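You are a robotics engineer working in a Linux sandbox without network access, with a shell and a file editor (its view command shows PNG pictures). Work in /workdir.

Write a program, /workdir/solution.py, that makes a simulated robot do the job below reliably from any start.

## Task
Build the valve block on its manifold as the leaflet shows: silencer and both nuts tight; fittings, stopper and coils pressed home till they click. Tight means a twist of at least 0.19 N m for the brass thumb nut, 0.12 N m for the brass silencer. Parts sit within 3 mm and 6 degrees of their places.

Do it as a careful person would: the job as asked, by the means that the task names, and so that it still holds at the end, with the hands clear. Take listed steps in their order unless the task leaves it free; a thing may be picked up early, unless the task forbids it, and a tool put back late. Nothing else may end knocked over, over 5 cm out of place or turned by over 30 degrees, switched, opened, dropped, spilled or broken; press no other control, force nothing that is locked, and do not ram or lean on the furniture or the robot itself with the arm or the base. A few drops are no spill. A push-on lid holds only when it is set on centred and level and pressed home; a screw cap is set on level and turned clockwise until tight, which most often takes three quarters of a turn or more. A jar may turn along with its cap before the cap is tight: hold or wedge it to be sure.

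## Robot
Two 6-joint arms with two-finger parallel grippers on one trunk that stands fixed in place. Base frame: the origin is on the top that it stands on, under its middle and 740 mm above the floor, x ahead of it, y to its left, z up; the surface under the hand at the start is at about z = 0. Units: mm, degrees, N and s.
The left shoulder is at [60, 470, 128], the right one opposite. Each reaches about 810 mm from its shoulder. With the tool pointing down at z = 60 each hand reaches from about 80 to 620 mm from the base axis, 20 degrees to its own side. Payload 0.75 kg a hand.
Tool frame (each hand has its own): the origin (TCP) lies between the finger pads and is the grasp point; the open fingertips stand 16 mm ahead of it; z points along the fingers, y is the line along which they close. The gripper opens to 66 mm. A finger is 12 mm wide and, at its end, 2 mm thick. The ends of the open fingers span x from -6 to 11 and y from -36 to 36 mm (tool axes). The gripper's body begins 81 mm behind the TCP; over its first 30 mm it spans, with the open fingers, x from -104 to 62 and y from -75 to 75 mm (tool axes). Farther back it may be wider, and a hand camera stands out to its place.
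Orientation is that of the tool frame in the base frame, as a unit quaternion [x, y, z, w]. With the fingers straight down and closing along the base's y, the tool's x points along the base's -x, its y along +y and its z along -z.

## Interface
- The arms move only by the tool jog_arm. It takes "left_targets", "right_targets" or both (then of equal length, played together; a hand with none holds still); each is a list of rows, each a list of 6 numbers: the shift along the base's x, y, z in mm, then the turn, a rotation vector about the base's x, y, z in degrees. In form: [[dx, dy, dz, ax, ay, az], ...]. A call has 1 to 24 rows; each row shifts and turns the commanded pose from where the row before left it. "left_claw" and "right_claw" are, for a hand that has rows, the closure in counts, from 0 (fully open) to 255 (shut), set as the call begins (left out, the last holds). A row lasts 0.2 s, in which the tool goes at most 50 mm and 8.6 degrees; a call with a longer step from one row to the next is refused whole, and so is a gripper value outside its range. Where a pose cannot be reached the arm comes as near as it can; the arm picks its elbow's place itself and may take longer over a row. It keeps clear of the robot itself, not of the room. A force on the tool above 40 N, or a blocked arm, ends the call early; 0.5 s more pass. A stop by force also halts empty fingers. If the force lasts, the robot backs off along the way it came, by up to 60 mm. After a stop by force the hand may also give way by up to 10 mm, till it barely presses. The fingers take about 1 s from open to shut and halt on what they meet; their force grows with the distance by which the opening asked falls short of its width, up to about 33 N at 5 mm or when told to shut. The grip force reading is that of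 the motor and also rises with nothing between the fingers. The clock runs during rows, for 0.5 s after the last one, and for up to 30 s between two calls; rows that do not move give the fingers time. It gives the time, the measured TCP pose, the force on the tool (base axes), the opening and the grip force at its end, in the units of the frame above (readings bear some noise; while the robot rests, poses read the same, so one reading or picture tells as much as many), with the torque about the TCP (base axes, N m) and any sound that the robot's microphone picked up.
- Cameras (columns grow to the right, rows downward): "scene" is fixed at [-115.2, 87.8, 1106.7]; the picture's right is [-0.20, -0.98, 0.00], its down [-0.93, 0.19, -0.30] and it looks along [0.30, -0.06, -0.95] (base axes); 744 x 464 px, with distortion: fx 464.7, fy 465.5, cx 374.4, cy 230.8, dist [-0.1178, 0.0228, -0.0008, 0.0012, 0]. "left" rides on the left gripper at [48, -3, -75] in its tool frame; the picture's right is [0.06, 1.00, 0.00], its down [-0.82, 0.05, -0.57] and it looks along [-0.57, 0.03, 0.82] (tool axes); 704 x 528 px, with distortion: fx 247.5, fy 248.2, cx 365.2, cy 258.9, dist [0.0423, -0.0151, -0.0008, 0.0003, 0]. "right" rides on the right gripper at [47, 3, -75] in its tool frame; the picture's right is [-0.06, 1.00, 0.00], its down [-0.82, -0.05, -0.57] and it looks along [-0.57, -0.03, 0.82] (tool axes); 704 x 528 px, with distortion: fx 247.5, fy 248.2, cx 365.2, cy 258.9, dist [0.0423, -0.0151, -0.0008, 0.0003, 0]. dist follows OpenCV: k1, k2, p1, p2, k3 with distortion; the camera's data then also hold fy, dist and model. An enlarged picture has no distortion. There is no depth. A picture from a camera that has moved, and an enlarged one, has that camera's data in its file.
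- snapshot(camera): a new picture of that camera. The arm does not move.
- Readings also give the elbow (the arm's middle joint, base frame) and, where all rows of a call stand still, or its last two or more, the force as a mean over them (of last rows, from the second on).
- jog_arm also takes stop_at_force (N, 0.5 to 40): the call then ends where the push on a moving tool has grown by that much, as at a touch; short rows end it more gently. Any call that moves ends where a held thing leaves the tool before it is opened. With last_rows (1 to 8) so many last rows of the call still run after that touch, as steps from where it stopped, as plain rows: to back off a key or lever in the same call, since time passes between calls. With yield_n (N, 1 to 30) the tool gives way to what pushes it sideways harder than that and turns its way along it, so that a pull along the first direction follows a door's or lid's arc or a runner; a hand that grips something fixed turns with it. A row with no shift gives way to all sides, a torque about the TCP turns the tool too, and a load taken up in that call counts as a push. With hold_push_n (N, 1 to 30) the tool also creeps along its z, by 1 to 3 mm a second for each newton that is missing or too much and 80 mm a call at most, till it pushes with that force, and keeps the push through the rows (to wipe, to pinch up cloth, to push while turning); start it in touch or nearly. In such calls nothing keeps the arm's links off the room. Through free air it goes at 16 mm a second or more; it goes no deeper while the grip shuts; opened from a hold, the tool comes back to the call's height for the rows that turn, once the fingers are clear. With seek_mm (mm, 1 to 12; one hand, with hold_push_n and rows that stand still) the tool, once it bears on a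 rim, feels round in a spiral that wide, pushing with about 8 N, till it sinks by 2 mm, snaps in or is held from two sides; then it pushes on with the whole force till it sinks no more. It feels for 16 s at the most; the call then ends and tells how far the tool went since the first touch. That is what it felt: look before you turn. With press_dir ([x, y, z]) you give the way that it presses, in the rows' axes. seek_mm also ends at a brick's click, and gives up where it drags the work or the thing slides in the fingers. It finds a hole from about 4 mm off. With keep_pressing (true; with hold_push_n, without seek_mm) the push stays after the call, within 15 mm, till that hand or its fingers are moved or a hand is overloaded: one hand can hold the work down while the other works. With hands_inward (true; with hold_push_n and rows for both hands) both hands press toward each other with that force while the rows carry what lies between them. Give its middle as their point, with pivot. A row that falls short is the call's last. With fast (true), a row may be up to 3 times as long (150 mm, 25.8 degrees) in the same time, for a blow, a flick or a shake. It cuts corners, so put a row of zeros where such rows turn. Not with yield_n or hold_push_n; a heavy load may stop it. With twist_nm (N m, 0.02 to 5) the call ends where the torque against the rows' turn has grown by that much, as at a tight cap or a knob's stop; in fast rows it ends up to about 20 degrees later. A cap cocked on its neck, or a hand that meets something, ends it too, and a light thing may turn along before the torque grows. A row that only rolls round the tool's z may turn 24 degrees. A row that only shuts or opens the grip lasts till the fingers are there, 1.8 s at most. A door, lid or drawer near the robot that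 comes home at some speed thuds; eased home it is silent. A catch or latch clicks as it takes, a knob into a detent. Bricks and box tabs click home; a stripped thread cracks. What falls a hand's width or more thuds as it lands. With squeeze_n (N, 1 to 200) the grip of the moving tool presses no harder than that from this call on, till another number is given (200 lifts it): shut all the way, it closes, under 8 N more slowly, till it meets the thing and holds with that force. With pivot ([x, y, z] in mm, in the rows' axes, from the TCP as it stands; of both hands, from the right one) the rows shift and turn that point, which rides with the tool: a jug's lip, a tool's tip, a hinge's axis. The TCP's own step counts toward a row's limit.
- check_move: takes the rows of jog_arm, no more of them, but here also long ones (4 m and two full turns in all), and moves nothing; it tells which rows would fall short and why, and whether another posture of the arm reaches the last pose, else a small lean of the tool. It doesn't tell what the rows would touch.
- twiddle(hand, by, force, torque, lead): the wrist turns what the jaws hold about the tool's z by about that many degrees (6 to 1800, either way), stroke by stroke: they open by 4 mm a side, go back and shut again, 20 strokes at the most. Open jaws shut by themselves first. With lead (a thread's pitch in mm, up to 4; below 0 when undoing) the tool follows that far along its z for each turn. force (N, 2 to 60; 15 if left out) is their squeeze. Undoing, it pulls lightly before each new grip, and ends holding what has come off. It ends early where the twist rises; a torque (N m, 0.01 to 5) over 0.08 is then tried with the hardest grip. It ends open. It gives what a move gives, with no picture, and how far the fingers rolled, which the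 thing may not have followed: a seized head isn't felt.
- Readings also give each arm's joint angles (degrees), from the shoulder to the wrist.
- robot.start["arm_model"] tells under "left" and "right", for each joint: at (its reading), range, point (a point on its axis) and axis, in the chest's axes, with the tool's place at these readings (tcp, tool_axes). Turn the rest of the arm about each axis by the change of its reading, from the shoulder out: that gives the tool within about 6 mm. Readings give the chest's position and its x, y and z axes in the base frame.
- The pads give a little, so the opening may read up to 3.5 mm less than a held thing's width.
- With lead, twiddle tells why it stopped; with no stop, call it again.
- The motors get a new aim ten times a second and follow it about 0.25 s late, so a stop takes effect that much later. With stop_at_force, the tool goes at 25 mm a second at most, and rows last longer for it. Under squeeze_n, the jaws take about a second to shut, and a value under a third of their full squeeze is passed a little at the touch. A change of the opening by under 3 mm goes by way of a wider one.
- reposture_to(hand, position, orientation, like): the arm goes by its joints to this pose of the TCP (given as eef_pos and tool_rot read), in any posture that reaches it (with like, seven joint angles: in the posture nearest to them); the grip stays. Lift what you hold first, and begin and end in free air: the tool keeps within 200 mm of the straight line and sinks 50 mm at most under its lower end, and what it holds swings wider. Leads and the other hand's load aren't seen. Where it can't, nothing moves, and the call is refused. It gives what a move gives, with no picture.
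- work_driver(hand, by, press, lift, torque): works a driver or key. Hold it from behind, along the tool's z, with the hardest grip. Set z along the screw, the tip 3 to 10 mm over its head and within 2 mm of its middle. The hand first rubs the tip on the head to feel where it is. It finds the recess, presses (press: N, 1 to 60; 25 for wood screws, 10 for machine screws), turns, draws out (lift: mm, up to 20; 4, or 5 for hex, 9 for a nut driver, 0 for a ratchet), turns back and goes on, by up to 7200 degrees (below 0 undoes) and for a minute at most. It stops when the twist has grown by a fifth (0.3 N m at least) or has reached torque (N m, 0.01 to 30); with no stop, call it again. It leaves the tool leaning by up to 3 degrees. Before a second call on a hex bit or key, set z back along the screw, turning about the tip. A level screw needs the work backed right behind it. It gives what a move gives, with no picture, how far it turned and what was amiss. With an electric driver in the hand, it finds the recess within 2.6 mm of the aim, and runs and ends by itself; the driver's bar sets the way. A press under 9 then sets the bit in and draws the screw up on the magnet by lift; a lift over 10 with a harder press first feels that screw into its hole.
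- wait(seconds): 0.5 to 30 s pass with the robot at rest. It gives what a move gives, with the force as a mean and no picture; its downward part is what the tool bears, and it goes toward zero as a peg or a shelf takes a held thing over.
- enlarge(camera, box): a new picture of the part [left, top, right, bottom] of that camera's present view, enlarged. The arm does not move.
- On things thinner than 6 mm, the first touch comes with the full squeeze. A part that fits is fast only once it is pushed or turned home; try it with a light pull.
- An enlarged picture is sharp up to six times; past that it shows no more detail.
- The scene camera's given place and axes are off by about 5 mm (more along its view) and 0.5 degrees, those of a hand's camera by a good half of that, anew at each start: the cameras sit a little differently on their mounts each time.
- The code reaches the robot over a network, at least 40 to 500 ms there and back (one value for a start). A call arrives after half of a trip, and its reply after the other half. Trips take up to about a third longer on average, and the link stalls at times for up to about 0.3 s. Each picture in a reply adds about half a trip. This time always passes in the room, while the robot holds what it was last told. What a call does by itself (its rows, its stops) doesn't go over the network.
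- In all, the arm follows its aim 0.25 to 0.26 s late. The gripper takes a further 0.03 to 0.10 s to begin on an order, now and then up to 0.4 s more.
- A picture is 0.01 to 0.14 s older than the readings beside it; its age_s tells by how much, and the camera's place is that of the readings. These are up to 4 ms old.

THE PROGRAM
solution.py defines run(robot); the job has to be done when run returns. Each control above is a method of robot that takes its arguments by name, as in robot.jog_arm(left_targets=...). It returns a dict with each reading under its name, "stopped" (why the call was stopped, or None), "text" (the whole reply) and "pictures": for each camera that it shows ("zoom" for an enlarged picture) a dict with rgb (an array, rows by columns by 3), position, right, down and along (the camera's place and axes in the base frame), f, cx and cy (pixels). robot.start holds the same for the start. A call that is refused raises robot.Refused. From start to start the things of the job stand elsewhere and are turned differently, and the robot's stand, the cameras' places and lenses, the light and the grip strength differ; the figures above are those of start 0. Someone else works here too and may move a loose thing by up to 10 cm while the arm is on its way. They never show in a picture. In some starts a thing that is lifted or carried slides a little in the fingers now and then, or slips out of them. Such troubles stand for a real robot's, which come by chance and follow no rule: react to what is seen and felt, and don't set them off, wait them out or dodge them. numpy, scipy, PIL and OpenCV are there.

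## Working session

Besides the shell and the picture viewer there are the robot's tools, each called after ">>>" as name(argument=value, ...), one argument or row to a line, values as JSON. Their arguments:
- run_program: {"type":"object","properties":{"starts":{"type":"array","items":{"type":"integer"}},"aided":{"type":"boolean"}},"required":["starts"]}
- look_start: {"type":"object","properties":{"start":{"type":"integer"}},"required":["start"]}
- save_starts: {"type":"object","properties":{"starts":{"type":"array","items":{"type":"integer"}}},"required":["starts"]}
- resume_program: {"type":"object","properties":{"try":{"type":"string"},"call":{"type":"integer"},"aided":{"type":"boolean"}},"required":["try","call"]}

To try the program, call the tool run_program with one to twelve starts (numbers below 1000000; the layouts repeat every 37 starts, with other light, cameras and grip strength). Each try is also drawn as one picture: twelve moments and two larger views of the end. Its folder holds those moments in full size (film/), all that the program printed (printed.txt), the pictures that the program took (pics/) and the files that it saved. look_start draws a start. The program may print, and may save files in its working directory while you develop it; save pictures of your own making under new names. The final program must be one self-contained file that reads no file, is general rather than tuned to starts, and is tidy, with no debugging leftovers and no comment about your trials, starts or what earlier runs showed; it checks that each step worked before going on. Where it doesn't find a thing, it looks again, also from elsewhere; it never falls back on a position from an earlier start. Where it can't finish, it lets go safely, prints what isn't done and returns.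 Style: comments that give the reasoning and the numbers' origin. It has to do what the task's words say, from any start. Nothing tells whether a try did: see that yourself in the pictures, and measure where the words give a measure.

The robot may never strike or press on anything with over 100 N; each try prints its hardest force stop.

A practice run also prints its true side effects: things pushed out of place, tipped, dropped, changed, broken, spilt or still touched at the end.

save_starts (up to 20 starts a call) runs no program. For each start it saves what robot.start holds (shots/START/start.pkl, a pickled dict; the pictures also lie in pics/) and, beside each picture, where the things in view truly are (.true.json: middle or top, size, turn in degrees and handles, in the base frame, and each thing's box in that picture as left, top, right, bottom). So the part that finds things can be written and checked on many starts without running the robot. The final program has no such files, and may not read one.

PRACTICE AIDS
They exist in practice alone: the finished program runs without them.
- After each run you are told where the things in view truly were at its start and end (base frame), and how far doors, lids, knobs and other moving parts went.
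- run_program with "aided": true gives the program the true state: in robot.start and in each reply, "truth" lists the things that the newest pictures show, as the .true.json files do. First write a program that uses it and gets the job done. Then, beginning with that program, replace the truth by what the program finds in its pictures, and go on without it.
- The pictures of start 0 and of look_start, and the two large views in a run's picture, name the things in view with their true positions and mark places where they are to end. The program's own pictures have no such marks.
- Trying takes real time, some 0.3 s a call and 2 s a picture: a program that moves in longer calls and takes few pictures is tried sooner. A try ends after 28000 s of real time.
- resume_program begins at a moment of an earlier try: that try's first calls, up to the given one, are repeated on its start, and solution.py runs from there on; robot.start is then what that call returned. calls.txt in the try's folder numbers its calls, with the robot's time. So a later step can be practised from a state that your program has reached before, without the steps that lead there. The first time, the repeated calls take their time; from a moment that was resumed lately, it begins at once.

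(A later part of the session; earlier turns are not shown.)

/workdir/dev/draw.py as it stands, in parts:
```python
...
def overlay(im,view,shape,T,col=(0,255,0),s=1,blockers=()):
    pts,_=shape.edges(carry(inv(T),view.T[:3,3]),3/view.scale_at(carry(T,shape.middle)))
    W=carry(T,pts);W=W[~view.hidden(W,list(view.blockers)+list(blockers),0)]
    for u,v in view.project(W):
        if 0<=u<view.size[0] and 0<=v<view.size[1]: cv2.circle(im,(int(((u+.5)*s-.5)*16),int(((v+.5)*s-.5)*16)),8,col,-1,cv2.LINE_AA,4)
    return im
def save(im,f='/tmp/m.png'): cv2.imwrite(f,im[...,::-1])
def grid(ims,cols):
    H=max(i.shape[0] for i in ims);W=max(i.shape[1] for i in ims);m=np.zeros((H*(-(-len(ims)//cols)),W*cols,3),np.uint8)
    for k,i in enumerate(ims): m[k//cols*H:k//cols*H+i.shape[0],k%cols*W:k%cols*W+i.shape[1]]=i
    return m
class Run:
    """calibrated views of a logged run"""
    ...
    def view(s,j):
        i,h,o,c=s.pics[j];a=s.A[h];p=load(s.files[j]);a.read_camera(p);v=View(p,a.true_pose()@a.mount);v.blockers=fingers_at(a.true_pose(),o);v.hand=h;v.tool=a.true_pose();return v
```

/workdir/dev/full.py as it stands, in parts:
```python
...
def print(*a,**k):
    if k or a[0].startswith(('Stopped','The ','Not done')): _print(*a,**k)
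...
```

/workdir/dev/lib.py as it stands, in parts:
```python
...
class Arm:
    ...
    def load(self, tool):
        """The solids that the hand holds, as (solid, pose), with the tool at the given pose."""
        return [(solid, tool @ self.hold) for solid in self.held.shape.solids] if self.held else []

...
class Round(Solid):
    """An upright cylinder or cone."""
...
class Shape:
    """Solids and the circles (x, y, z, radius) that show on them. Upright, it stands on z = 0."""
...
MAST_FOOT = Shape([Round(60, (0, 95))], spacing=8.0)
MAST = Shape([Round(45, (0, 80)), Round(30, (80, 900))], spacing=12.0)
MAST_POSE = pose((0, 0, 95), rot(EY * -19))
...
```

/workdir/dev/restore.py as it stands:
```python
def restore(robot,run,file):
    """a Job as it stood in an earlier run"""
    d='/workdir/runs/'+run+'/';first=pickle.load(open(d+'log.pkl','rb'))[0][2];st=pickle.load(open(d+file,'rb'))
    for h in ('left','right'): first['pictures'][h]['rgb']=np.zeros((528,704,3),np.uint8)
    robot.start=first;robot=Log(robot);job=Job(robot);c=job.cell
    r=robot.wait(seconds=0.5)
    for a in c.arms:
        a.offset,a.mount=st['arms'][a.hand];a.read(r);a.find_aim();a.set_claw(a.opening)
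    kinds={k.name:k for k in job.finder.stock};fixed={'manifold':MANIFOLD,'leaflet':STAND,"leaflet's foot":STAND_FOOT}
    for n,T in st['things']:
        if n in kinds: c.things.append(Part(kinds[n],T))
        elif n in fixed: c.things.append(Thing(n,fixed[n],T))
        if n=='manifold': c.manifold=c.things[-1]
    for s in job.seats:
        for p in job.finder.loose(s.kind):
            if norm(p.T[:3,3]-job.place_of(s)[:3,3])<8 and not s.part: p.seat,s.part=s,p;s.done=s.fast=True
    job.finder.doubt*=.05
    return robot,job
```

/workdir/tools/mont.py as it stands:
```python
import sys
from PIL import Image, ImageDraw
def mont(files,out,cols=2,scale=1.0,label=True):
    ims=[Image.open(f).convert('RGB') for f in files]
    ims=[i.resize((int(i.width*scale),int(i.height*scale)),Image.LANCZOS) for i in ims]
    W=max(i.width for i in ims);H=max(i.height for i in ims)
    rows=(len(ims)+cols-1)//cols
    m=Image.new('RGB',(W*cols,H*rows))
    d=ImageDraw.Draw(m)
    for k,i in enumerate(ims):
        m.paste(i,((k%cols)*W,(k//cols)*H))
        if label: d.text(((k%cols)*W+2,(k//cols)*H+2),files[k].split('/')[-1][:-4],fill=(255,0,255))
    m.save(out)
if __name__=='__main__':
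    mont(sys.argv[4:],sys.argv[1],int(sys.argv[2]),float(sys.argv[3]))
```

```bash
cd /workdir && cat src/i_job.py; cat dev/full.py; cat tools/build.py
```

```text
# ----------------------------------------------------------------------------------------------
# The job
# ----------------------------------------------------------------------------------------------

class Seat:
    """A part's place on the manifold.

    The part meets its hole or its pins entry mm over that place, and is surely in once it is lower
    than caught. There it either slides home, or clicks, or is screwed. base is the seat under it,
    where the part goes on to another part and not on to the manifold.
    """

    def __init__(self, name, kind, at, entry, caught=None, clicks=False, thread=None, base=None):
        self.name, self.kind, self.T, self.entry, self.caught = name, kind, pose(at), entry, caught or entry - 4.5
        self.clicks, self.thread, self.base = clicks, thread, base
        self.part, self.fast, self.done, self.doubt = None, not (clicks or thread), False, None

    def height(self):
        """How far over its place the part was last seen."""
        return self.part.T[2, 3] - DECK - self.T[2, 3]

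    def holds(self, miss, slack):
        """Whether a part that is seen so far from its place (shift and turn) is in its hole or on its pins."""
        yaw = 180 if self.kind.round else 1.0 if self.kind is STRAP else 3.5
        return (-4 - slack < miss[2] < self.caught + 1 and norm(miss[:2]) < 2.5 + slack
                and norm(miss[3:5]) < (2.5 if self.kind is STRAP else 4.5) + slack and abs(miss[5]) < yaw + slack / 4)


class Thread:
    """pitch in mm, the twist that counts as tight in N m, and the height for the fingertips over the seat."""

    def __init__(self, pitch, twist, tips):
        self.pitch, self.twist, self.tips = pitch, twist, tips


def leaflet_steps():
    """The seats in the leaflet's order; stations are counted from the left.

    The silencer's thread begins 4 mm down its hole. The strap's middle sinks half way if only one end is on its stud.
    """
    stations = list(enumerate(STATIONS, 1))
    valves = [Seat(kind.name, kind, (0, y, 8), 8) for kind, y in zip(VALVES, STATIONS)]
    return [Seat("silencer", SILENCER, (FRONT, EXHAUST, -8), 8, 5.7, thread=Thread(1.25, 0.12, 13.0)),
            *[Seat("fitting %d" % k, FITTING, (FRONT, y, -10), 10, clicks=True) for k, y in stations[:3]],
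            Seat("stopper", STOPPER, (FRONT, STATIONS[3], -10), 10, clicks=True),
            *[Seat("seal %d" % k, SEAL, (0, y, 0), 16) for k, y in stations],
            *valves,
            Seat("strap", STRAP, (POSTS[0][0], 0, 36), 24, 9),
            *[Seat(side + " nut", NUT, (x, y, 46), 14, thread=Thread(1.0, 0.19, 8.5)) for side, (x, y) in zip(("left", "right"), POSTS)],
            *[Seat("coil %d" % k, COIL, (STEM, y, 36), 18, clicks=True, base=valves[k - 1]) for k, y in stations[:3]]]


def clicked(arm):
    """Whether the last thing heard was a snap; a part that comes out again pops."""
    return arm.sounds.rfind("snap") > arm.sounds.rfind("pop")


class Job:
    def __init__(self, robot):
        self.seats = leaflet_steps()
        stock = collections.Counter([RACK] + [seat.kind for seat in self.seats])
        self.cell = Cell(robot)
        self.finder, self.planner = Finder(self.cell, stock), Planner(self.cell)
        self.busy = None  # the hold that is being tried

    def place_of(self, seat):
        return self.cell.manifold.T @ seat.T

    def bodies_near(self, point, but):
        return bodies_of([thing for thing in self.finder.standing() if thing not in but and norm(thing.middle() - point) < 200])

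    def over(self, arm, tool, height):
        self.cell.travel(arm, arm.joints_for(shifted(tool, EZ * height)))

    # Taking and leaving

    def pick(self, part, hold):
        arm, cell, self.busy = hold.arm, self.cell, hold
        arm.set_claw(OPEN)
        self.over(arm, hold.tool, HOVER)
        self.finder.pinpoint(arm, part)
        T = min(stances(part.kind, part.T), key=lambda stance: norm(change_between(hold.T, stance)[3:]))
        tool, change = T @ hold.grasp.G, change_between(hold.T, T)
        if (norm(change[:3]) > 10 or norm(change[3:]) > 12 or arm.margin(arm.joints_for(tool)) < 0
                or cell.room(part, T).clearance(tool, hold.opening, cap=2.0, floor=-20.0) < 0.5):
            raise Changed("the %s does not lie as it seemed to" % part.name)
        tool = shifted(tool, EZ * max(0, 0.5 + part.shape.bottom(T) - lowest_of(fingers_at(tool, hold.opening))))
        arm.set_claw(hold.opening)
        arm.line(shifted(tool, EZ * 10), 14)
        arm.line(tool, 4)
        miss = change_between(tool, arm.true_pose())
        if norm(miss[:3]) > 5:
            raise Trouble("the fingers stopped %.0f mm from their place at the %s" % (norm(miss[:3]), part.name))
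        arm.grip(0)
        cell.note("gripped", part.name, miss[:3], arm.opening, arm.reply[arm.hand + "_grip_force"])
        if not -4.5 < arm.opening - hold.grasp.width < 2.5:  # the pads give by up to 3.5 mm
            raise Trouble("the fingers shut to %.0f mm on the %s" % (arm.opening, part.name))
        place = inv(arm.true_pose()) @ T
        arm.held, arm.width = part, hold.grasp.width
        arm.hold = shifted(place, -EY * (place @ hold.grasp.G)[1, 3])  # shutting fingers centre it
        arm.rise(HOVER)

    def look_in_hand(self, arm, beside=()):
        """Measure how the part sits in the fingers. Gives the view, and whether it sits as was thought."""
        part = arm.held
        view = self.cell.look(arm, np.vstack([*beside, around(carry(arm.true_pose() @ arm.hold, part.shape.middle), part.shape.radius + 8)]))
        tool, pads = arm.true_pose(), inv(arm.hold) @ pose((0, 0, 10))
        # Between flat pads a part can slide along them and swivel about the closing axis, and little else.
        fit = fit_near_or_far(view, part.shape, [tool @ arm.hold], (1.2, 1, 1.2, 1, 3, 1.5), (4, 1, 4, 1.5, 10, 2),
                              blockers=self.bodies_near(tool[:3, 3], [part]), pivot=pads)
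        self.cell.note("in hand", part.name, fit.support, fit.count, change_between(tool @ arm.hold @ pads, fit.T @ pads), arm.opening)
        if fit.support < 0.35:
            return view, False
        change = change_between(arm.hold, inv(tool) @ fit.T)
        arm.hold = inv(tool) @ fit.T
        return view, norm(change[:3]) < 4 and norm(change[3:]) < 5

    def release(self, probe, opening):
        arm = probe.arm
        probe.relax()
        arm.held.T, arm.held = probe.pose(), None
        arm.grip(opening)
        arm.rise(HOVER)
        arm.grip(OPEN)

    def set_down(self, hold):
        """Stand the held part on the table, after a look that the spot is still bare."""
        arm, self.busy = hold.arm, hold
        for _ in range(3):
            self.over(arm, hold.T @ inv(arm.hold), HOVER)
            self.look_in_hand(arm)
            self.finder.observe(arm)
            tool = hold.T @ inv(arm.hold)
            if (arm.margin(arm.joints_for(tool)) > 0
                    and self.cell.room(arm.held).clearance(tool, hold.opening, arm.load(np.eye(4)), 2.0, -20.0) > 1):
                break
            hold = self.planner.spot_for(arm, hold.T[:3, 3])
        else:
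            raise Trouble("no bare spot was found for the %s" % arm.held.name)
        probe, part = Probe(arm, arm.hold, hold.T), arm.held
        probe.go_over(10, 14)
        probe.go_over(3, 4)
        probe.land(0)
        probe.push(6)
        self.cell.note("set down", part.name, probe.miss())
        self.release(probe, hold.opening)
        part.T = shifted(hold.T, (part.T - hold.T)[:3, 3] * (1, 1, 0))

    # Seating

    def sight(self, view, seat, beside):
        """The seat's pose as this view shows it, so that the arm's own errors cancel."""
        base = seat.base.part if seat.base else self.cell.manifold
        S = self.place_of(seat)
        blockers = self.bodies_near(S[:3, 3], [base, seat.part]) + beside
        fit = Fit(view, base.shape if seat.base else MANIFOLD_MARKS, base.T, (1.5, 1.5, 1.5, 0.3, 0.3, 0.3), blockers, inv(base.T) @ S)
        self.cell.note("sight", fit.support, fit.count, change_between(S, fit.T @ inv(base.T) @ S))
        return fit.T @ inv(base.T) @ S if fit.support > 0.4 else S

    def insert(self, hold, seat):
        """Feel the held part into its seat, take it as far down as it goes, and let go of it."""
        arm, part, S, self.busy = hold.arm, hold.arm.held, self.place_of(seat), hold
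        for _ in range(5):
            self.over(arm, hold.T @ inv(arm.hold), seat.entry + 25)
            view, steady = self.look_in_hand(arm, [around(S[:3, 3] + EZ * seat.entry, 40)])
            if not steady:
                hold = self.planner.at_seat(seat, part, **self.planner.as_held(arm)).best(0)
                if not hold:
                    raise Changed("the %s has slid too far in the fingers" % part.name)
                continue
            probe = Probe(arm, arm.hold, self.sight(view, seat, arm.load(arm.true_pose())) @ inv(S) @ hold.T)
            arm.sounds = ""
            if self.enter(probe, seat):
                break
            probe.relax()
            arm.rise(seat.entry + 25 - probe.miss()[2])
        else:
            raise Trouble("the %s did not go in" % part.name)
        if seat.clicks:
            probe.press((8, 8, 11, 14, 18), lambda: clicked(arm))
        elif seat.thread:
            probe.push(PUSH)
        self.cell.note("pressed", probe.miss(), arm.sounds)
        part.seat, seat.part = seat, part
        self.release(probe, hold.opening)
        seat.fast = clicked(arm) if seat.clicks else not seat.thread

    def enter(self, probe, seat):
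        """One attempt at finding the seat; tells whether the part is in."""
        # Holes 40 mm apart allow over a degree of yaw; those of the strap, 200 mm apart, a quarter of one.
        within = (0.4, 0.15) if seat.kind is STRAP else (0.6, 180 if seat.kind.round else 0.5)
        probe.go_over(seat.entry + 4, 8)
        probe.centre(seat.entry, *within)
        self.cell.note("centred", probe.miss())
        probe.land(seat.entry)
        probe.arm.trace = [probe.miss()[:3]]  # note
        found = probe.feel(seat.caught, 0 if seat.kind.round else 2)
        self.cell.note("felt", found, probe.miss(), "tool", probe.arm.true_pose()[:3, :3].T @ (probe.miss()[:3] * (1, 1, 0)), len(probe.arm.trace) - 1, *[vec(*t).round(1) for t in probe.arm.trace])
        if found and not seat.thread:
            probe.sink(3.0 if seat.clicks else 1.5)
            self.cell.note("sunk", probe.miss())
        if found and not clicked(probe.arm):  # the hand also sinks where the part only swivels in the fingers
            self.look_in_hand(probe.arm)
            probe.hold = probe.arm.hold
            self.cell.note("before release", probe.miss())
            found = seat.holds(probe.miss(), 1.0)
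        return found

    def height_in(self, arm, seat):
        """How far over its seat a part is seen from where the hand is; None if it is not seen to be in."""
        part, S = seat.part, self.place_of(seat)
        view = self.cell.look(arm, around(S[:3, 3] + EZ * seat.entry / 2, max(45, part.shape.radius + 10)))
        seen = self.sight(view, seat, [(solid, shifted(S, EZ * height)) for solid in part.shape.solids for height in (0, seat.entry)])
        others, yaw = self.bodies_near(S[:3, 3], [part]), 0.01 if part.kind.round else 1.0
        fit = fit_near_or_far(view, part.shape, [shifted(seen, EZ * height) for height in np.arange(0, seat.entry + 1, 4)],
                              (0.8, 0.8, 2, 1.5, 1.5, yaw), (4, 4, 6, 7, 7, 5 * yaw), blockers=others, pivot=np.eye(4), grow=-0.5)
        miss, foreign = change_between(seen, fit.T), self.finder.tints(arm, view).foreign(part.shape, fit.T, others)
        self.cell.note("height", seat.name, fit.support, fit.count, foreign, miss)
        plain = fit.support > 0.55 and foreign < 0.25
        part.fitted = S @ inv(seen) @ fit.T if plain else None
        if plain and seat.holds(miss, 0.0):
            part.T, part.error = shifted(S, EZ * max(miss[2], 0)), fit.T[:3, 3] - S[:3, 3] - EZ * max(miss[2], 0)
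            return miss[2]
        part.error = seen[:3, 3] - S[:3, 3]
        return None

    def inspect(self, seat, arm):
        """How far over its seat a part is, looking from elsewhere if need be. One that is not in counts as loose again."""
        part, target, fitted = seat.part, self.place_of(seat)[:3, 3] + EZ * seat.entry, None
        arm = arm or min(self.cell.arms, key=lambda arm: norm(arm.true_pose()[:3, 3] - target))
        for attitude in (None, (0, 10), (60, 0), (-60, 0), (0, 35)):
            if attitude or norm(arm.true_pose()[:3, 3] - target) > 130:
                goal = self.cell.viewpoint(arm, target, 110 + part.shape.radius, *(attitude or (0, 0)))
                if goal is None:
                    continue
                self.cell.travel(arm, goal)
            height = self.height_in(arm, seat)
            if height is not None:
                return height
            if fitted is not None and part.fitted is not None and norm(change_between(fitted, part.fitted)[:3]) < 3:
                break  # two views agree that it is askew
            fitted = fitted if part.fitted is None else part.fitted
        part.seat = seat.part = None
        if fitted is None:
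            self.finder.lose(part)
        else:
            part.T = fitted
        raise Trouble("the %s is not in its seat" % part.name)

    def press_home(self, seat):
        """Push on a part's top with the tips of the shut fingers."""
        top = seat.kind.shape.top()
        pokes = [Grasp(pose(EZ * top - R[:, 2] * TIP, R), 0.0) for R in [rot(EY * lean) @ DOWN for lean in range(-30, 31, 5)]]
        holds = self.planner.at_seat(seat, seat.part, grasps=pokes)
        hold = self.busy = min(filter(None, map(holds.best, range(holds.bound.size))), key=lambda hold: hold.cost, default=None)
        if not hold:
            raise Trouble("no hand can press on the %s" % seat.name)
        arm = hold.arm
        self.over(arm, hold.tool, seat.entry + 25)
        self.height_in(arm, seat)
        height = seat.height()
        probe = Probe(arm, inv(hold.grasp.G), shifted(hold.T, seat.part.error))
        arm.grip(0)
        arm.sounds = ""
        probe.go_over(height + 3, 8)
        probe.centre(height, 1.0, 180)
        probe.land(height)
        probe.press((8, 11, 14, 18, 23, 28) if seat.clicks else (8, 8, 11, 11), lambda: clicked(arm))
        self.cell.note("poked", probe.miss(), arm.sounds)
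        # A part that takes 28 N at its full depth had clicked before, though it was not heard.
        seat.fast = seat.fast or clicked(arm) or height < 0.8
        probe.relax()
        arm.rise(HOVER)
        arm.grip(OPEN)
        return arm

    def longest_stroke(self, seat, opening):
        """The upright hold from which a hand can roll farthest round a part, and how far that is."""
        room, rolls, best = self.cell.room(seat.part), np.arange(-164, 165, 4), (0, 0, None)
        grasp, S = Grasp(pose(EZ * (seat.thread.tips + TIP), DOWN), opening), self.place_of(seat)
        for arm in self.cell.arms:
            low, high = (arm.joints_for(shifted(S @ grasp.G, EZ * rise)) * vec(1, 1, 1, 1, 1, 0) for rise in (0, seat.kind.shape.height))
            margin = min(arm.margin(low), arm.margin(high), 20)
            if margin > -0.99:
                tools = [arm.true_pose(low + vec(0, 0, 0, 0, 0, roll)) for roll in rolls]
                for free, run in itertools.groupby(tools, lambda tool: room.clearance(tool, opening, cap=3.0) > 2.5):
                    run = list(run)
                    stroke = 4 * (len(run) - 2)  # the first step is kept for the wrist's run-up
                    if free and stroke > 0 and stroke + margin > best[0]:
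                        best = (stroke + margin, stroke, Hold(arm, grasp, run[1] @ inv(grasp.G), opening, 0))
        if best[1] < 20:
            raise Trouble("no hand has room to turn the %s" % seat.name)
        return best[2], best[1]

    def tighten(self, seat):
        width = seat.kind.grips[0][1]
        hold, stroke = self.longest_stroke(seat, width + 8)
        arm, self.busy = hold.arm, hold
        arm.set_claw(OPEN)
        self.over(arm, hold.tool, seat.kind.shape.height)
        self.height_in(arm, seat)
        wrench = Wrench(arm, shifted(hold.tool, seat.part.error), stroke, width, hold.opening)
        arm.set_claw(hold.opening)
        arm.line(shifted(wrench.home, EZ * 10), 10)
        arm.line(wrench.home, 4)
        arm.trace = []  # note
        twist = wrench.screw(seat.height(), seat.thread)
        self.cell.note("twists", arm.hand, stroke, np.round(wrench.idle, 2), vec(wrench.walked()), *arm.trace)
        seat.fast = twist is not None
        seat.doubt = "the fingers slipped at %.2f N m" % twist if seat.fast and twist < seat.thread.twist else None
        wrench.let_go()
        arm.rise(HOVER)
        arm.grip(OPEN)
        return arm

    def finish(self, seat, arm):
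        """See that a part in its seat is right down and fast, and work at it until it is.

        Its height is seen to about 1 mm, so the task's 3 mm are not used up before pressing has been tried.
        """
        for allowed in (1.8, 2.2, 2.6, 2.6):
            if self.inspect(seat, arm) < allowed and seat.fast:
                seat.part.T, seat.done = self.place_of(seat), True
                return
            arm = self.tighten(seat) if seat.thread else self.press_home(seat)
        raise Trouble("the %s does not go home" % seat.name)

    # The whole

    def fetch(self, seat):
        """Bring a part one move nearer to this seat. Gives the arm that did."""
        finder = self.finder
        finder.search([seat.kind], 6 if finder.loose(seat.kind) else 24)
        parts = finder.loose(seat.kind)
        if not parts:
            raise Trouble("no %s was found" % seat.kind.name)
        on_top = [part for part in parts if part.middle()[2] > DECK + 3 and norm(part.middle() - self.cell.manifold.middle()) < 140]
        move = self.planner.plan(on_top or parts, seat)
        self.cell.note("==", seat.name, move.part.name, move.part.T, move.take.arm.hand, "lean", move.take.grasp.lean, "w", move.take.grasp.width, "cost", move.cost, "home" if move.home else move.leave.T)
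        self.pick(move.part, move.take)
        if move.home:
            self.insert(move.leave, seat)
        else:
            self.set_down(move.leave)
        return move.take.arm

    def recover(self, trouble):
        """After trouble, leave the hands empty, open and clear of the work."""
        hold, self.busy = self.busy, None
        if not hold:
            return
        arm = hold.arm
        if not isinstance(trouble, (Changed, Dropped)):
            self.planner.failed[arm].append(hold.tool)
        for _ in range(3):
            try:
                if arm.held and arm.opening < 4:
                    part, arm.held = arm.held, None
                    part.T = arm.true_pose() @ arm.hold
                    self.finder.lose(part)
                if arm.held:
                    arm.rise(30)
                    self.set_down(self.planner.spot_for(arm, arm.true_pose()[:3, 3]))
                else:
                    arm.grip(max(arm.opening, min(hold.opening, arm.opening + 8)))
                    arm.rise(HOVER)
                    arm.grip(OPEN)
                return
            except Trouble as further:
                trouble = further
                self.cell.note("TROUBLE again", trouble)
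        raise trouble

    def fill(self, seat):
        for _ in range(12):
            try:
                arm = None if seat.part else self.fetch(seat)
                if seat.part:
                    self.finish(seat, arm)
                self.busy = None
                if seat.done:
                    return
            except Trouble as trouble:
                print("%s: %s" % (seat.name, trouble))
                self.cell.note("TROUBLE", trouble)
                self.recover(trouble)
        raise Trouble("the %s could not be fitted" % seat.name)

    def work(self):
        self.cell.calibrate()
        self.finder.search(list(self.finder.stock), 14)
        for seat in self.seats:
            self.fill(seat)

    def stand_back(self):
        for arm in self.cell.arms:
            self.cell.park(arm)


def run(robot):
    job = Job(robot)
    for step in (job.work, job.stand_back):
        try:
            step()
        except (Trouble, robot.Refused) as trouble:
            print("Stopped: %s." % trouble)
    for seat in job.seats:
        if seat.doubt:
            print("The %s may not be tight: %s." % (seat.name, seat.doubt))
    left = [seat.name for seat in job.seats if not seat.done]
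    print("Not done: %s." % ", ".join(left) if left else "The valve block is built.")
import traceback
_run=run;_init=Job.__init__;JOBS=[]
def _keep(self,robot): _init(self,robot);JOBS.append(self)
Job.__init__=_keep
_fill=Job.fill
def _fill2(self,seat):
    dump_cal(self.cell);dump_cal(self.cell,'state_%d.pkl'%(len(self.cell.robot.log)-1));self.cell.robot.save();_fill(self,seat)
Job.fill=_fill2
_print=print
def print(*a,**k):
    if k or a[0].startswith(('Stopped','The ','Not done')): _print(*a,**k)
def run(robot):
    robot=Log(robot)
    try: _run(robot)
    except Exception: traceback.print_exc(file=NOTES);NOTES.flush();_print('CRASH')
    finally:
        robot.save()
        if JOBS and JOBS[0].cell.manifold: dump_cal(JOBS[0].cell)
import glob,sys,re
src=''.join(open(f).read() for f in sorted(glob.glob('/workdir/src/*.py')))
open('/workdir/dev/lib.py','w').write(src)
if len(sys.argv)>1 and sys.argv[1]=='final':
    out=''.join(l for l in src.splitlines(True) if not l.rstrip().endswith('# note') and not re.match(r'\s*(self\.)?(cell\.)?note\(',l))
    compile(out,'s','exec');open('/workdir/solution.py','w').write(out)
elif len(sys.argv)>1: open('/workdir/solution.py','w').write(src+'\n\n'+open('/workdir/dev/devtools.py').read()+'\n\n'+open(sys.argv[1]).read())
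```

```bash
cd /workdir/dev && cat x13.py; cat pic.py; ls ../runs/023_start12/pics | tail -20; cat ../runs/023_start12/notes.txt | head -60
```

```text
exec(open('/workdir/dev/restore.py').read())
import re
def run(robot):
  try:
    robot,job=restore(robot,'020_start12','cal.pkl');note=job.cell.note;c=job.cell;arm=c.arms[1];part=job.finder.loose(STOPPER)[0]
    q=c.viewpoint(arm,part.middle(),170,0,25);c.travel(arm,q);c.look(arm);job.finder.pinpoint(arm,part)
    q=c.viewpoint(arm,vec(0,-40,40),250,0,55);c.travel(arm,q);c.look(arm)
    c.travel(arm,arm.joints_for(pose((-20,-200,130),DOWN)))
    room=c.room(part,part.T)
    for claw in (OPEN,22):
     arm.grip(claw)
     for lean in (0,15,30,45,55,-15,-30,-45,-55):
      out=[]
      for yaw in range(0,360,15):
        R=rot(EZ*yaw)@rot(EY*lean)@DOWN;T=pose(part.T[:3,3]*(1,1,0)+EZ*21-R[:,2]*(TIP-3),R);q=arm.joints_for(T)
        if arm.margin(q)<3: continue
        gap=room.clearance(T,23,cap=30,floor=-20)
        if gap<-25: continue
        stops=[arm.chain.forward(x)[0] for x in np.r_[np.linspace(arm.aim,arm.rest_aim(arm.joints_for(shifted(T,-R[:,2]*50))),9),[arm.rest_aim(q)]]]
        t=arm.robot.check_move(right_targets=[step_between(a,b).round(3).tolist() for a,b in zip(stops,stops[1:])])['text']
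        m=re.findall(r'short by (\S+) mm',t)
        out.append('%d:%.0f/%s%s'%(yaw,gap,m[-1][:-2] if m else 'OK','p' if 'another posture' in t else ''))
      note(claw,'lean',lean,*out)
  except Exception:
    import traceback;traceback.print_exc(file=NOTES);NOTES.flush()
  robot.save();dump_cal(job.cell)
# pic.py scale cols run:c,c,c run:c ...   pictures by call number (the last picture at or before it)
from draw import *
import sys
sc,cols=float(sys.argv[1]),int(sys.argv[2]);ims=[]
for spec in sys.argv[3:]:
    r,cs=spec.split(':');R=Run(r)
    for c in cs.split(','):
        if '-' in c: a,b=map(int,c.split('-'));js=[j for j,p in enumerate(R.pics) if a<=p[0]<=b]
        else: js=[max(j for j,p in enumerate(R.pics) if p[0]<=int(c))]
        for j in js:
            im=cv2.resize(R.view(j).rgb,None,fx=sc,fy=sc,interpolation=cv2.INTER_AREA);cv2.putText(im,'%s c%d'%(r[4:].replace('start','s'),R.pics[j][0]),(3,16),0,.55,(255,0,0),2);ims.append(im)
save(grid(ims,cols))
704_right.json
704_right.png
705_right.json
705_right.png
706_zoom.json
706_zoom.png
708_right.json
708_right.png
c5 t564 cpu1 pinpoint stopper 0.67 0.94 @(-31.7 -65.7 -3.3 h0 t0) [ 2.8   2.11 -2.09 -0.01 -0.05  0.  ]
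c5 t564 cpu1   try stopper 0.94 0.68 1.00 False @(-31.7 -65.8 -3.1 h-0 t0)
c5 t564 cpu1   try stopper 0.92 0.41 1.00 False @(-28.5 -78.4 9.6 h105 t88)
c5 t564 cpu1   try stopper 0.82 0.35 1.00 False @(-37.3 -44.0 11.9 h-76 t95)
c5 t564 cpu1   try stopper 0.79 0.62 1.00 False @(-31.9 -65.3 32.3 h-180 t180)
c5 t564 cpu1 blob red [-32. -66.  11.] 14.46 stopper
c15 t572 cpu1 66.00 lean 0 0:-24/17 165:-25/18 180:-24/3 255:-25/17 270:-24/13 345:-25/19
c28 t572 cpu1 66.00 lean 15 0:-22/17 165:-24/8 180:-19/6 195:-18/2 210:-10/OK 225:-10/OK 240:-15/OK 255:-11/OK 270:-12/21 300:-10/25 315:-20/48 330:-18/9 345:-19/17
c43 t572 cpu1 66.00 lean 30 0:-20/23 15:-22/10 150:-19/16 165:-19/16 180:-9/9 195:-5/12 210:-0/OK 225:2/OK 240:4/OK 255:4/OK 270:1/6 300:-7/26 315:-11/31 330:-18/47 345:-20/10
c59 t572 cpu1 66.00 lean 45 0:-19/27 15:-19/17 120:-22/27 135:-20/27 150:-17/3 165:-9/24 180:-3/14 195:-0/4 210:2/OK 225:2/OK 240:5/OK 255:4/OK 300:-2/26 315:-9/34 330:-14/45 345:-20/51
Traceback (most recent call last):
  File "solution.py", line 2376, in run
    t=arm.robot.check_move(right_targets=[step_between(a,b).round(3).tolist() for a,b in zip(stops,stops[1:])])['text']
      ~~~~~~~~~~~~~~~~~~~~^^^^^^^^^^^^^^^^^^^^^^^^^^^^^^^^^^^^^^^^^^^^^^^^^^^^^^^^^^^^^^^^^^^^^^^^^^^^^^^^^^^^^
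  File "solution.py", line 2342, in f
    r=getattr(s.r,n)(**k); s.log.append((n,k,s.slim(r))); return r
Refused: NaN is not a number from -1500 to 1500
```

```bash
cd /workdir && python3 tools/mont.py /tmp/m.png 2 1.0 runs/023_start12/pics/704_right.png runs/023_start12/pics/705_right.png runs/023_start12/pics/706_zoom.png runs/023_start12/pics/708_right.png; ls shots/12 shots/12/pics 2>/dev/null | head
```

```text
shots/12:
pics
start.pkl

shots/12/pics:
000_left.json
000_left.png
000_left.true.json
000_right.json
000_right.png
```

View /tmp/m.png

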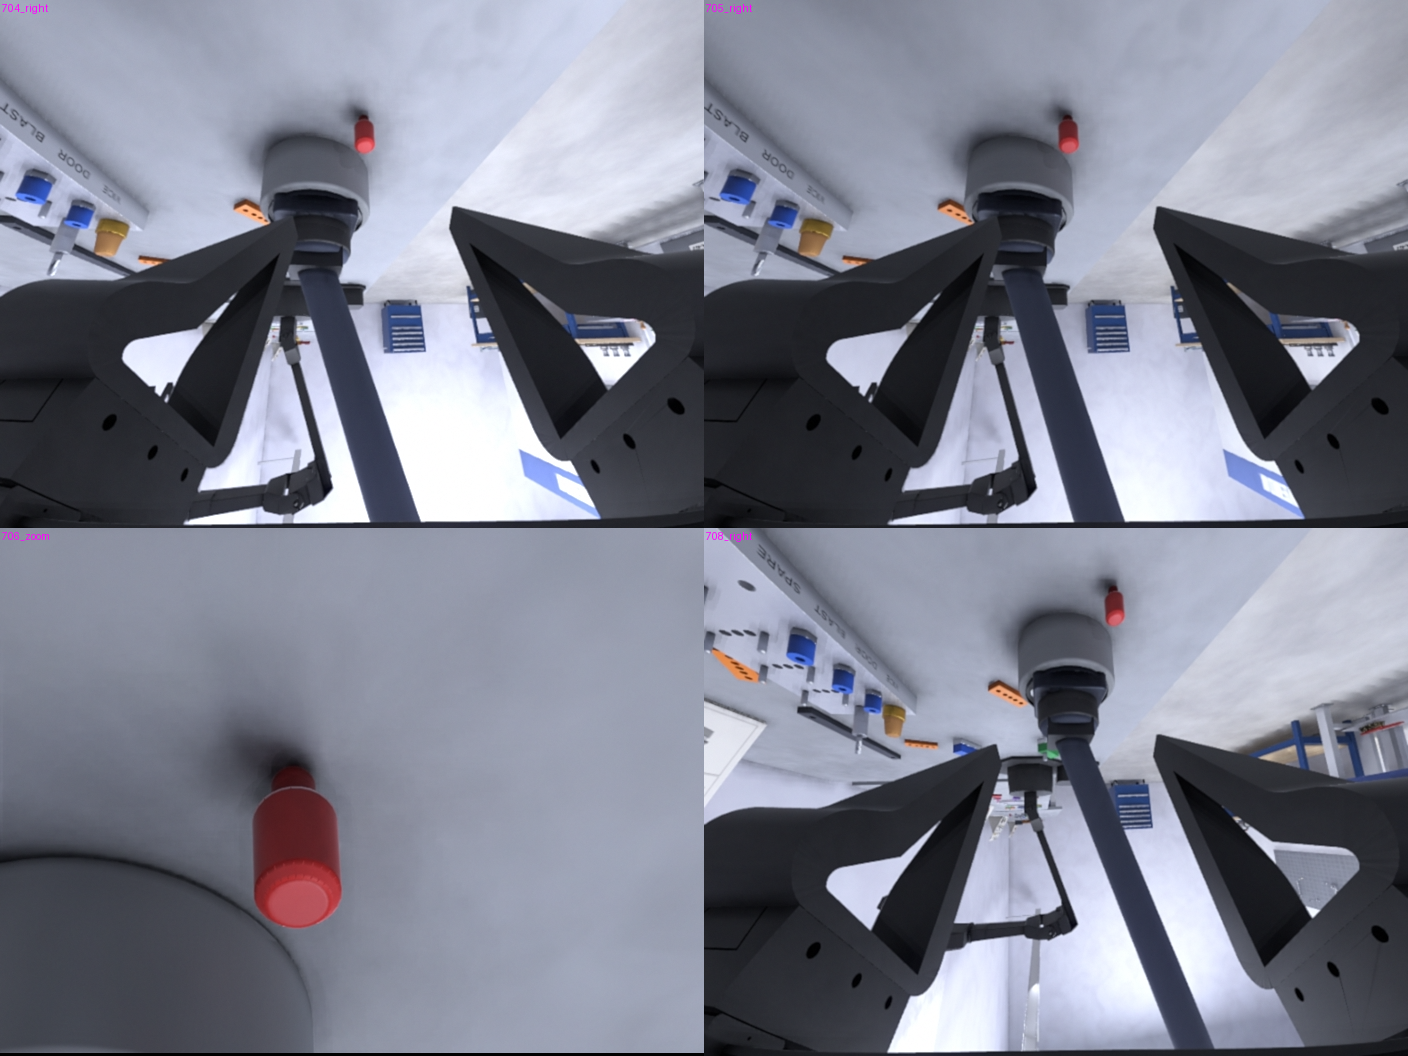

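```bash
cd /workdir/dev && cat draw.py; cat restore.py; cat devtools.py
```

```text
from lib import *
import json,pickle,glob
np.set_printoptions(suppress=True,linewidth=200,precision=2)
def load(f):
    p=json.load(open(f[:-4]+'.json')); p['rgb']=cv2.imread(f)[...,::-1].copy(); return p
def overlay(im,view,shape,T,col=(0,255,0),s=1,blockers=()):
    pts,_=shape.edges(carry(inv(T),view.T[:3,3]),3/view.scale_at(carry(T,shape.middle)))
    W=carry(T,pts);W=W[~view.hidden(W,list(view.blockers)+list(blockers),0)]
    for u,v in view.project(W):
        if 0<=u<view.size[0] and 0<=v<view.size[1]: cv2.circle(im,(int(((u+.5)*s-.5)*16),int(((v+.5)*s-.5)*16)),8,col,-1,cv2.LINE_AA,4)
    return im
def save(im,f='/tmp/m.png'): cv2.imwrite(f,im[...,::-1])
def grid(ims,cols):
    H=max(i.shape[0] for i in ims);W=max(i.shape[1] for i in ims);m=np.zeros((H*(-(-len(ims)//cols)),W*cols,3),np.uint8)
    for k,i in enumerate(ims): m[k//cols*H:k//cols*H+i.shape[0],k%cols*W:k%cols*W+i.shape[1]]=i
    return m
class Run:
    """calibrated views of a logged run"""
    def __init__(s,d):
        s.d=d='/workdir/runs/'+d+'/';s.log=pickle.load(open(d+'log.pkl','rb'));s.start=s.log[0][2]
        for h in ('left','right'): s.start['pictures'][h]['rgb']=np.zeros((528,704,3),np.uint8)
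        s.cal=pickle.load(open(d+'cal.pkl','rb'));s.M=s.cal['M'];s.A={h:Arm(s,h) for h in ('left','right')}
        for h,a in s.A.items(): a.offset,a.mount=s.cal['arms'][h]
        s.pics=[];last=s.start
        for i,(n,k,r) in enumerate(s.log):
            if 'left_opening' in r: last=r
            if n in('snapshot','enlarge') and k['camera']!='scene': s.pics.append((i,k['camera'],last[k['camera']+'_opening'],list(r['pictures'])[0]))
        fs=sorted((f for f in glob.glob(d+'pics/*.png') if '/000_' not in f and 'scene' not in f),key=lambda f:int(f.split('/')[-1].split('_')[0]))
        s.files=fs
    def view(s,j):
        i,h,o,c=s.pics[j];a=s.A[h];p=load(s.files[j]);a.read_camera(p);v=View(p,a.true_pose()@a.mount);v.blockers=fingers_at(a.true_pose(),o);v.hand=h;v.tool=a.true_pose();return v
def restore(robot,run,file):
    """a Job as it stood in an earlier run"""
    d='/workdir/runs/'+run+'/';first=pickle.load(open(d+'log.pkl','rb'))[0][2];st=pickle.load(open(d+file,'rb'))
    for h in ('left','right'): first['pictures'][h]['rgb']=np.zeros((528,704,3),np.uint8)
    robot.start=first;robot=Log(robot);job=Job(robot);c=job.cell
    r=robot.wait(seconds=0.5)
    for a in c.arms:
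        a.offset,a.mount=st['arms'][a.hand];a.read(r);a.find_aim();a.set_claw(a.opening)
    kinds={k.name:k for k in job.finder.stock};fixed={'manifold':MANIFOLD,'leaflet':STAND,"leaflet's foot":STAND_FOOT}
    for n,T in st['things']:
        if n in kinds: c.things.append(Part(kinds[n],T))
        elif n in fixed: c.things.append(Thing(n,fixed[n],T))
        if n=='manifold': c.manifold=c.things[-1]
    for s in job.seats:
        for p in job.finder.loose(s.kind):
            if norm(p.T[:3,3]-job.place_of(s)[:3,3])<8 and not s.part: p.seat,s.part=s,p;s.done=s.fast=True
    job.finder.doubt*=.05
    return robot,job
import pickle, time, os
np.set_printoptions(suppress=True,linewidth=200,precision=2)
class Log:
    def __init__(s,robot): s.r=robot; s.log=[('start',{},s.slim(robot.start))]; s.start=robot.start; s.Refused=robot.Refused
    def slim(s,r):
        r=dict(r); r['pictures']={c:{k:v for k,v in p.items() if k!='rgb'} for c,p in r.get('pictures',{}).items()}; return r
    def __getattr__(s,n):
        def f(**k):
            r=getattr(s.r,n)(**k); s.log.append((n,k,s.slim(r))); return r
        return f
    def save(s): pickle.dump(s.log,open('log.pkl','wb'))
NOTES=open('notes.txt','w') if 'runs' in os.getcwd() else None
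def _short(v):
    if isinstance(v,np.ndarray) and v.shape==(4,4): return '@(%.1f %.1f %.1f h%.0f t%.0f)'%(*v[:3,3],heading(v[:3,0] if abs(v[2,2])>.7 else v[:3,2]),angle_between(v[:3,2],EZ))
    if isinstance(v,(float,np.floating)): return '%.2f'%v
    return str(v)
def _note(self,*values):
    log=self.robot.log;t=next((r['time'] for _,_,r in log[::-1] if 'time' in r),0)
    print('c%d t%.0f cpu%.0f'%(len(log)-1,t,time.process_time()),*map(_short,values),file=NOTES,flush=True)
Cell.note=_note
def dump_cal(c,f='cal.pkl'): pickle.dump(dict(s=[(a.hand,)+tuple(r) for a,*r in c.sightings],M=c.manifold.T,arms={a.hand:(a.offset,a.mount) for a in c.arms},things=[(t.name,t.T) for t in c.things]),open(f,'wb'))
```

```bash
cd /workdir/dev && cat > /tmp/mast.py <<'E'
from draw import *
R=Run('023_start12')
ims=[]
for j in (0,3):
    v=R.view(j);im=cv2.resize(v.rgb,None,fx=2,fy=2)
    print(v.T[:3,3])
    overlay(im,v,MAST_FOOT,np.eye(4),(0,255,0),2);overlay(im,v,MAST,MAST_POSE,(255,255,0),2)
    S=Shape([Round(42,(0,48))]);overlay(im,v,S,np.eye(4),(255,0,0),2)
    ims.append(im[100:,300:1000])
save(grid(ims,2))
E
PYTHONPATH=. python3 /tmp/mast.py
```

```text
Traceback (most recent call last):
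  File "/tmp/mast.py", line 1, in <module>
    from draw import *
  File "/workdir/dev/draw.py", line 1, in <module>
    from lib import *
  File "/workdir/dev/lib.py", line 5, in <module>
    import cv2
ModuleNotFoundError: No module named 'cv2'
```

View /tmp/m.png

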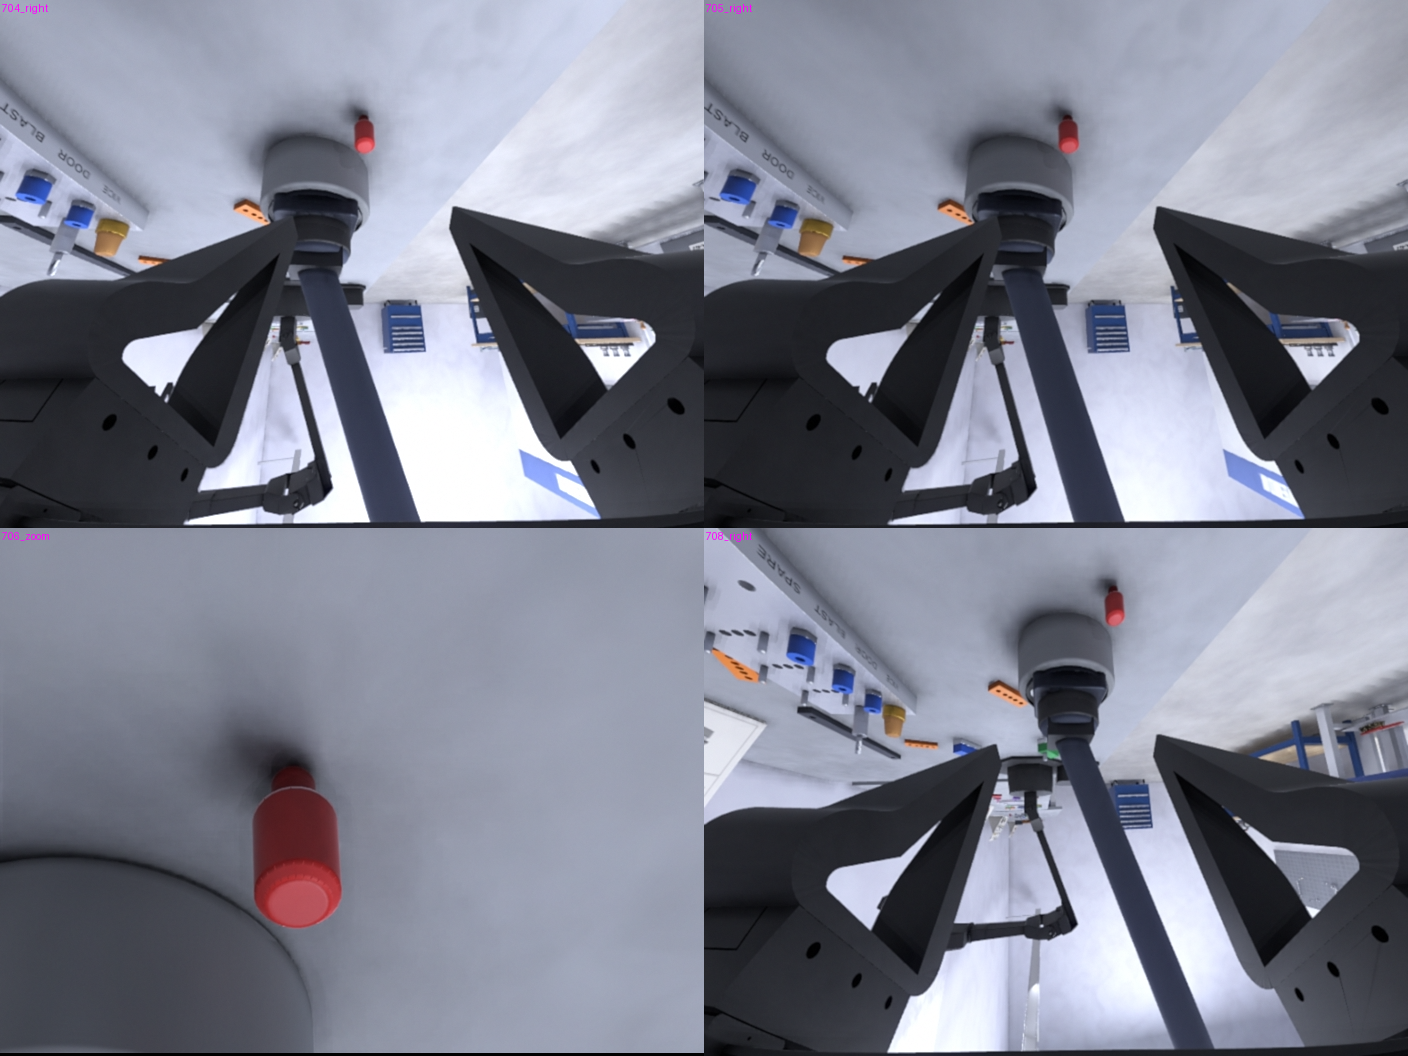

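```bash
cd /workdir/dev && cp /tmp/mast.py mast.py && python3 mast.py
```

```text
[  -0.79 -207.12  164.91]
[  28.5  -237.27  188.61]
```

View /tmp/m.png

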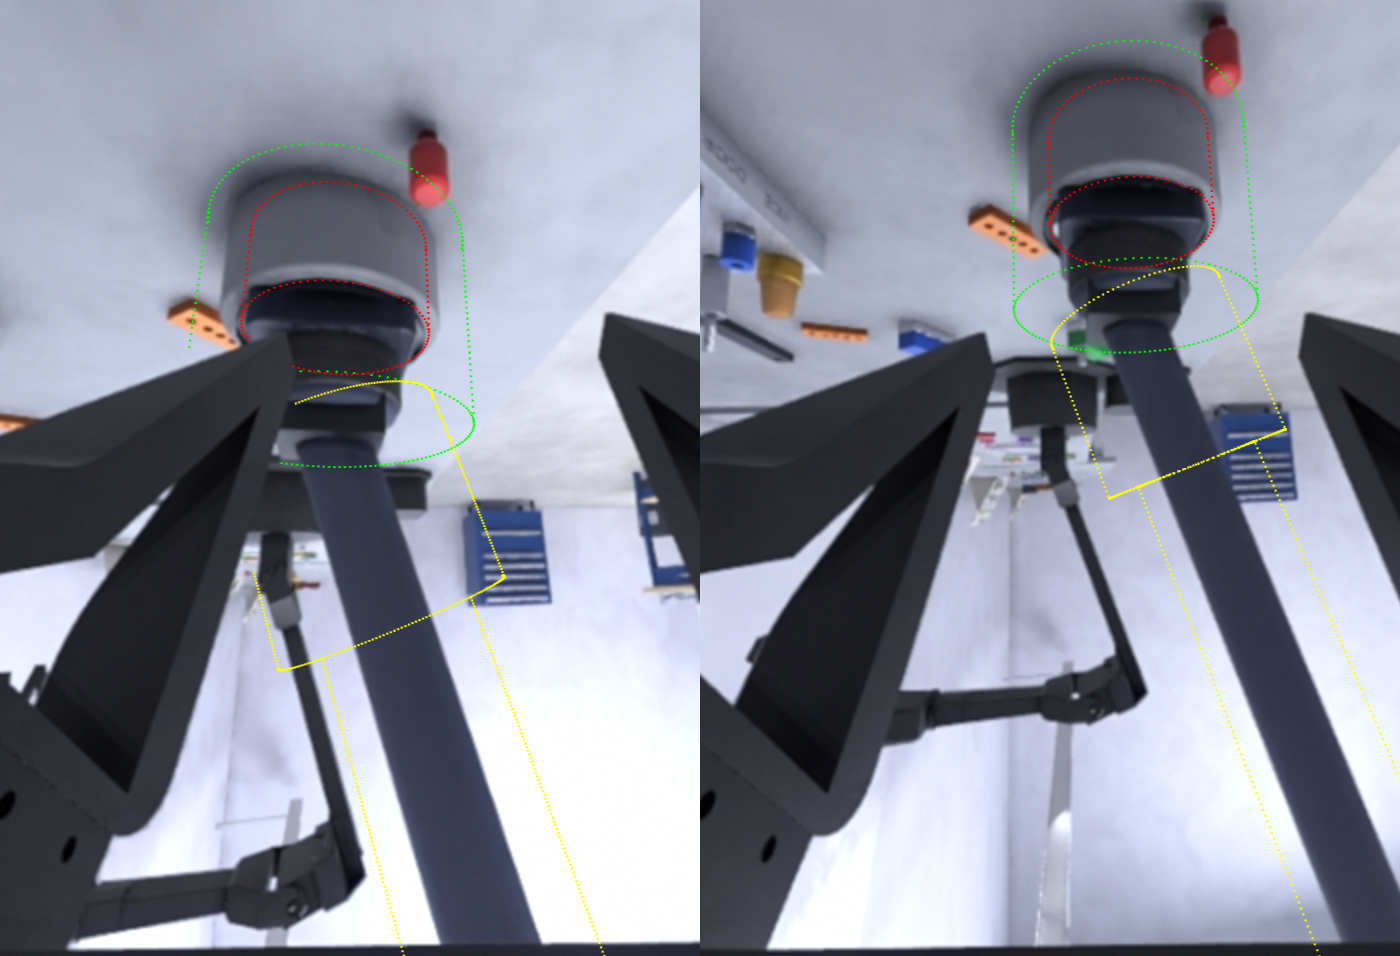

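```bash
cd /workdir/dev && python3 - <<'E'
import pickle
log=pickle.load(open('../runs/020_start12/log.pkl','rb'))
seen=0
for i,(n,k,r) in enumerate(log):
    if n=='check_move':
        seen+=1
        if seen in (1,2,5,9,20,40,80): print(i,{a:b for a,b in r.items() if a!='pictures'})
print(seen)
import collections
print(collections.Counter(__import__('re').sub(r'[\d.]+','#',r['text'])[-170:] for n,k,r in log if n=='check_move').most_common(8))
E
grep -n "TROUBLE\|==" ../runs/020_start12/notes.txt | head -50
```

```text
104 {'stopped': None, 'text': 'every row is in reach', 'every row is in reach': ''}
105 {'stopped': None, 'text': 'every row is in reach', 'every row is in reach': ''}
108 {'stopped': None, 'text': 'every row is in reach', 'every row is in reach': ''}
112 {'stopped': None, 'text': 'every row is in reach', 'every row is in reach': ''}
123 {'stopped': None, 'text': 'every row is in reach', 'every row is in reach': ''}
348 {'stopped': None, 'text': "right hand would fall short: row 7, 8, 9, 10, 11, 12 (row 7: the arm would meet the robot's body; short by 7.0 mm and 1.0 degrees; no clear posture reaches the last pose from here)", 'right hand would fall short': "row 7, 8, 9, 10, 11, 12 (row 7: the arm would meet the robot's body; short by 7.0 mm and 1.0 degrees; no clear posture reaches the last pose from here)"}
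395 {'stopped': None, 'text': 'every row is in reach', 'every row is in reach': ''}
811
[("right hand would fall short: row #, #, #, #, # (row #: the arm would meet the robot's body; short by # mm and # degrees; another posture of the arm reaches the last pose)", 367), ('every row is in reach', 99), ("right hand would fall short: row #, #, #, # (row #: the arm would meet the robot's body; short by # mm and # degrees; another posture of the arm reaches the last pose)", 68), ("ht hand would fall short: row #, #, #, #, #, # (row #: the arm would meet the robot's body; short by # mm and # degrees; another posture of the arm reaches the last pose)", 64), (" the robot's body; short by # mm and # degrees; no clear posture reaches the last pose from here; it does with the tool turned by [#, -#, -#] degrees about the base axes)", 47), ("ht hand would fall short: row #, #, #, #, #, # (row #: the arm would meet the robot's body; short by # mm and # degrees; no clear posture reaches the last pose from here)", 41), ("d would fall short: row #, #, #, #, #, #, #, # (row #: the arm would meet the robot's body; short by # mm and # degrees; no clear posture reaches the last pose from here)", 27), ("t the robot's body; short by # mm and # degrees; no clear posture reaches the last pose from here; it does with the tool turned by [#, #, -#] degrees about the base axes)", 21)]
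139:c127 t136 cpu28 == silencer silencer @(34.9 -118.9 -1.0 h-0 t0) right lean 5.00 w 23.60 cost 13.46 home
159:c273 t362 cpu30 == fitting 1 fitting @(341.2 -231.8 -1.4 h-0 t0) right lean 0.00 w 15 cost 1.56 home
172:c294 t394 cpu31 == fitting 2 fitting @(311.7 -439.4 -1.5 h0 t0) right lean 0.00 w 15 cost 1.53 home
185:c324 t433 cpu33 == fitting 3 fitting @(170.1 -424.5 -0.5 h0 t0) right lean 25.00 w 15 cost 35.35 home
186:c328 t443 cpu33 TROUBLE the right arm was stopped on its way: the pose is out of its reach
187:c339 t446 cpu33 == fitting 3 fitting @(170.1 -424.5 -0.5 h0 t0) right lean 25.00 w 15 cost 36.61 home
188:c343 t453 cpu33 TROUBLE the right arm was stopped on its way: the pose is out of its reach
189:c378 t457 cpu34 == fitting 3 fitting @(170.1 -424.5 -0.5 h0 t0) right lean 25.00 w 15 cost 46.61 home
190:c382 t466 cpu34 TROUBLE the right arm was stopped on its way: the pose is out of its reach
191:c456 t469 cpu35 == fitting 3 fitting @(170.1 -424.5 -0.5 h0 t0) right lean 25.00 w 15 cost 56.61 home
192:c460 t481 cpu35 TROUBLE the right arm was stopped on its way: the pose is out of its reach
193:c564 t484 cpu37 == fitting 3 fitting @(170.1 -424.5 -0.5 h0 t0) right lean 25.00 w 15 cost 75.35 home
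206:c637 t524 cpu41 == stopper blanking block @(95.8 -37.2 -0.2 h45 t1) right lean 10.00 w 56 cost 14.41 @(350.0 -90.0 0.0 h-90 t0)
211:c702 t557 cpu45 TROUBLE no hand can get at the stopper
212:c749 t557 cpu48 TROUBLE no hand can get at the stopper
213:c796 t557 cpu51 TROUBLE no hand can get at the stopper
214:c843 t557 cpu53 TROUBLE no hand can get at the stopper
215:c890 t557 cpu56 TROUBLE no hand can get at the stopper
216:c937 t557 cpu59 TROUBLE no hand can get at the stopper
217:c984 t557 cpu62 TROUBLE no hand can get at the stopper
218:c1031 t557 cpu65 TROUBLE no hand can get at the stopper
219:c1078 t557 cpu67 TROUBLE no hand can get at the stopper
220:c1125 t557 cpu70 TROUBLE no hand can get at the stopper
221:c1172 t557 cpu73 TROUBLE no hand can get at the stopper
```

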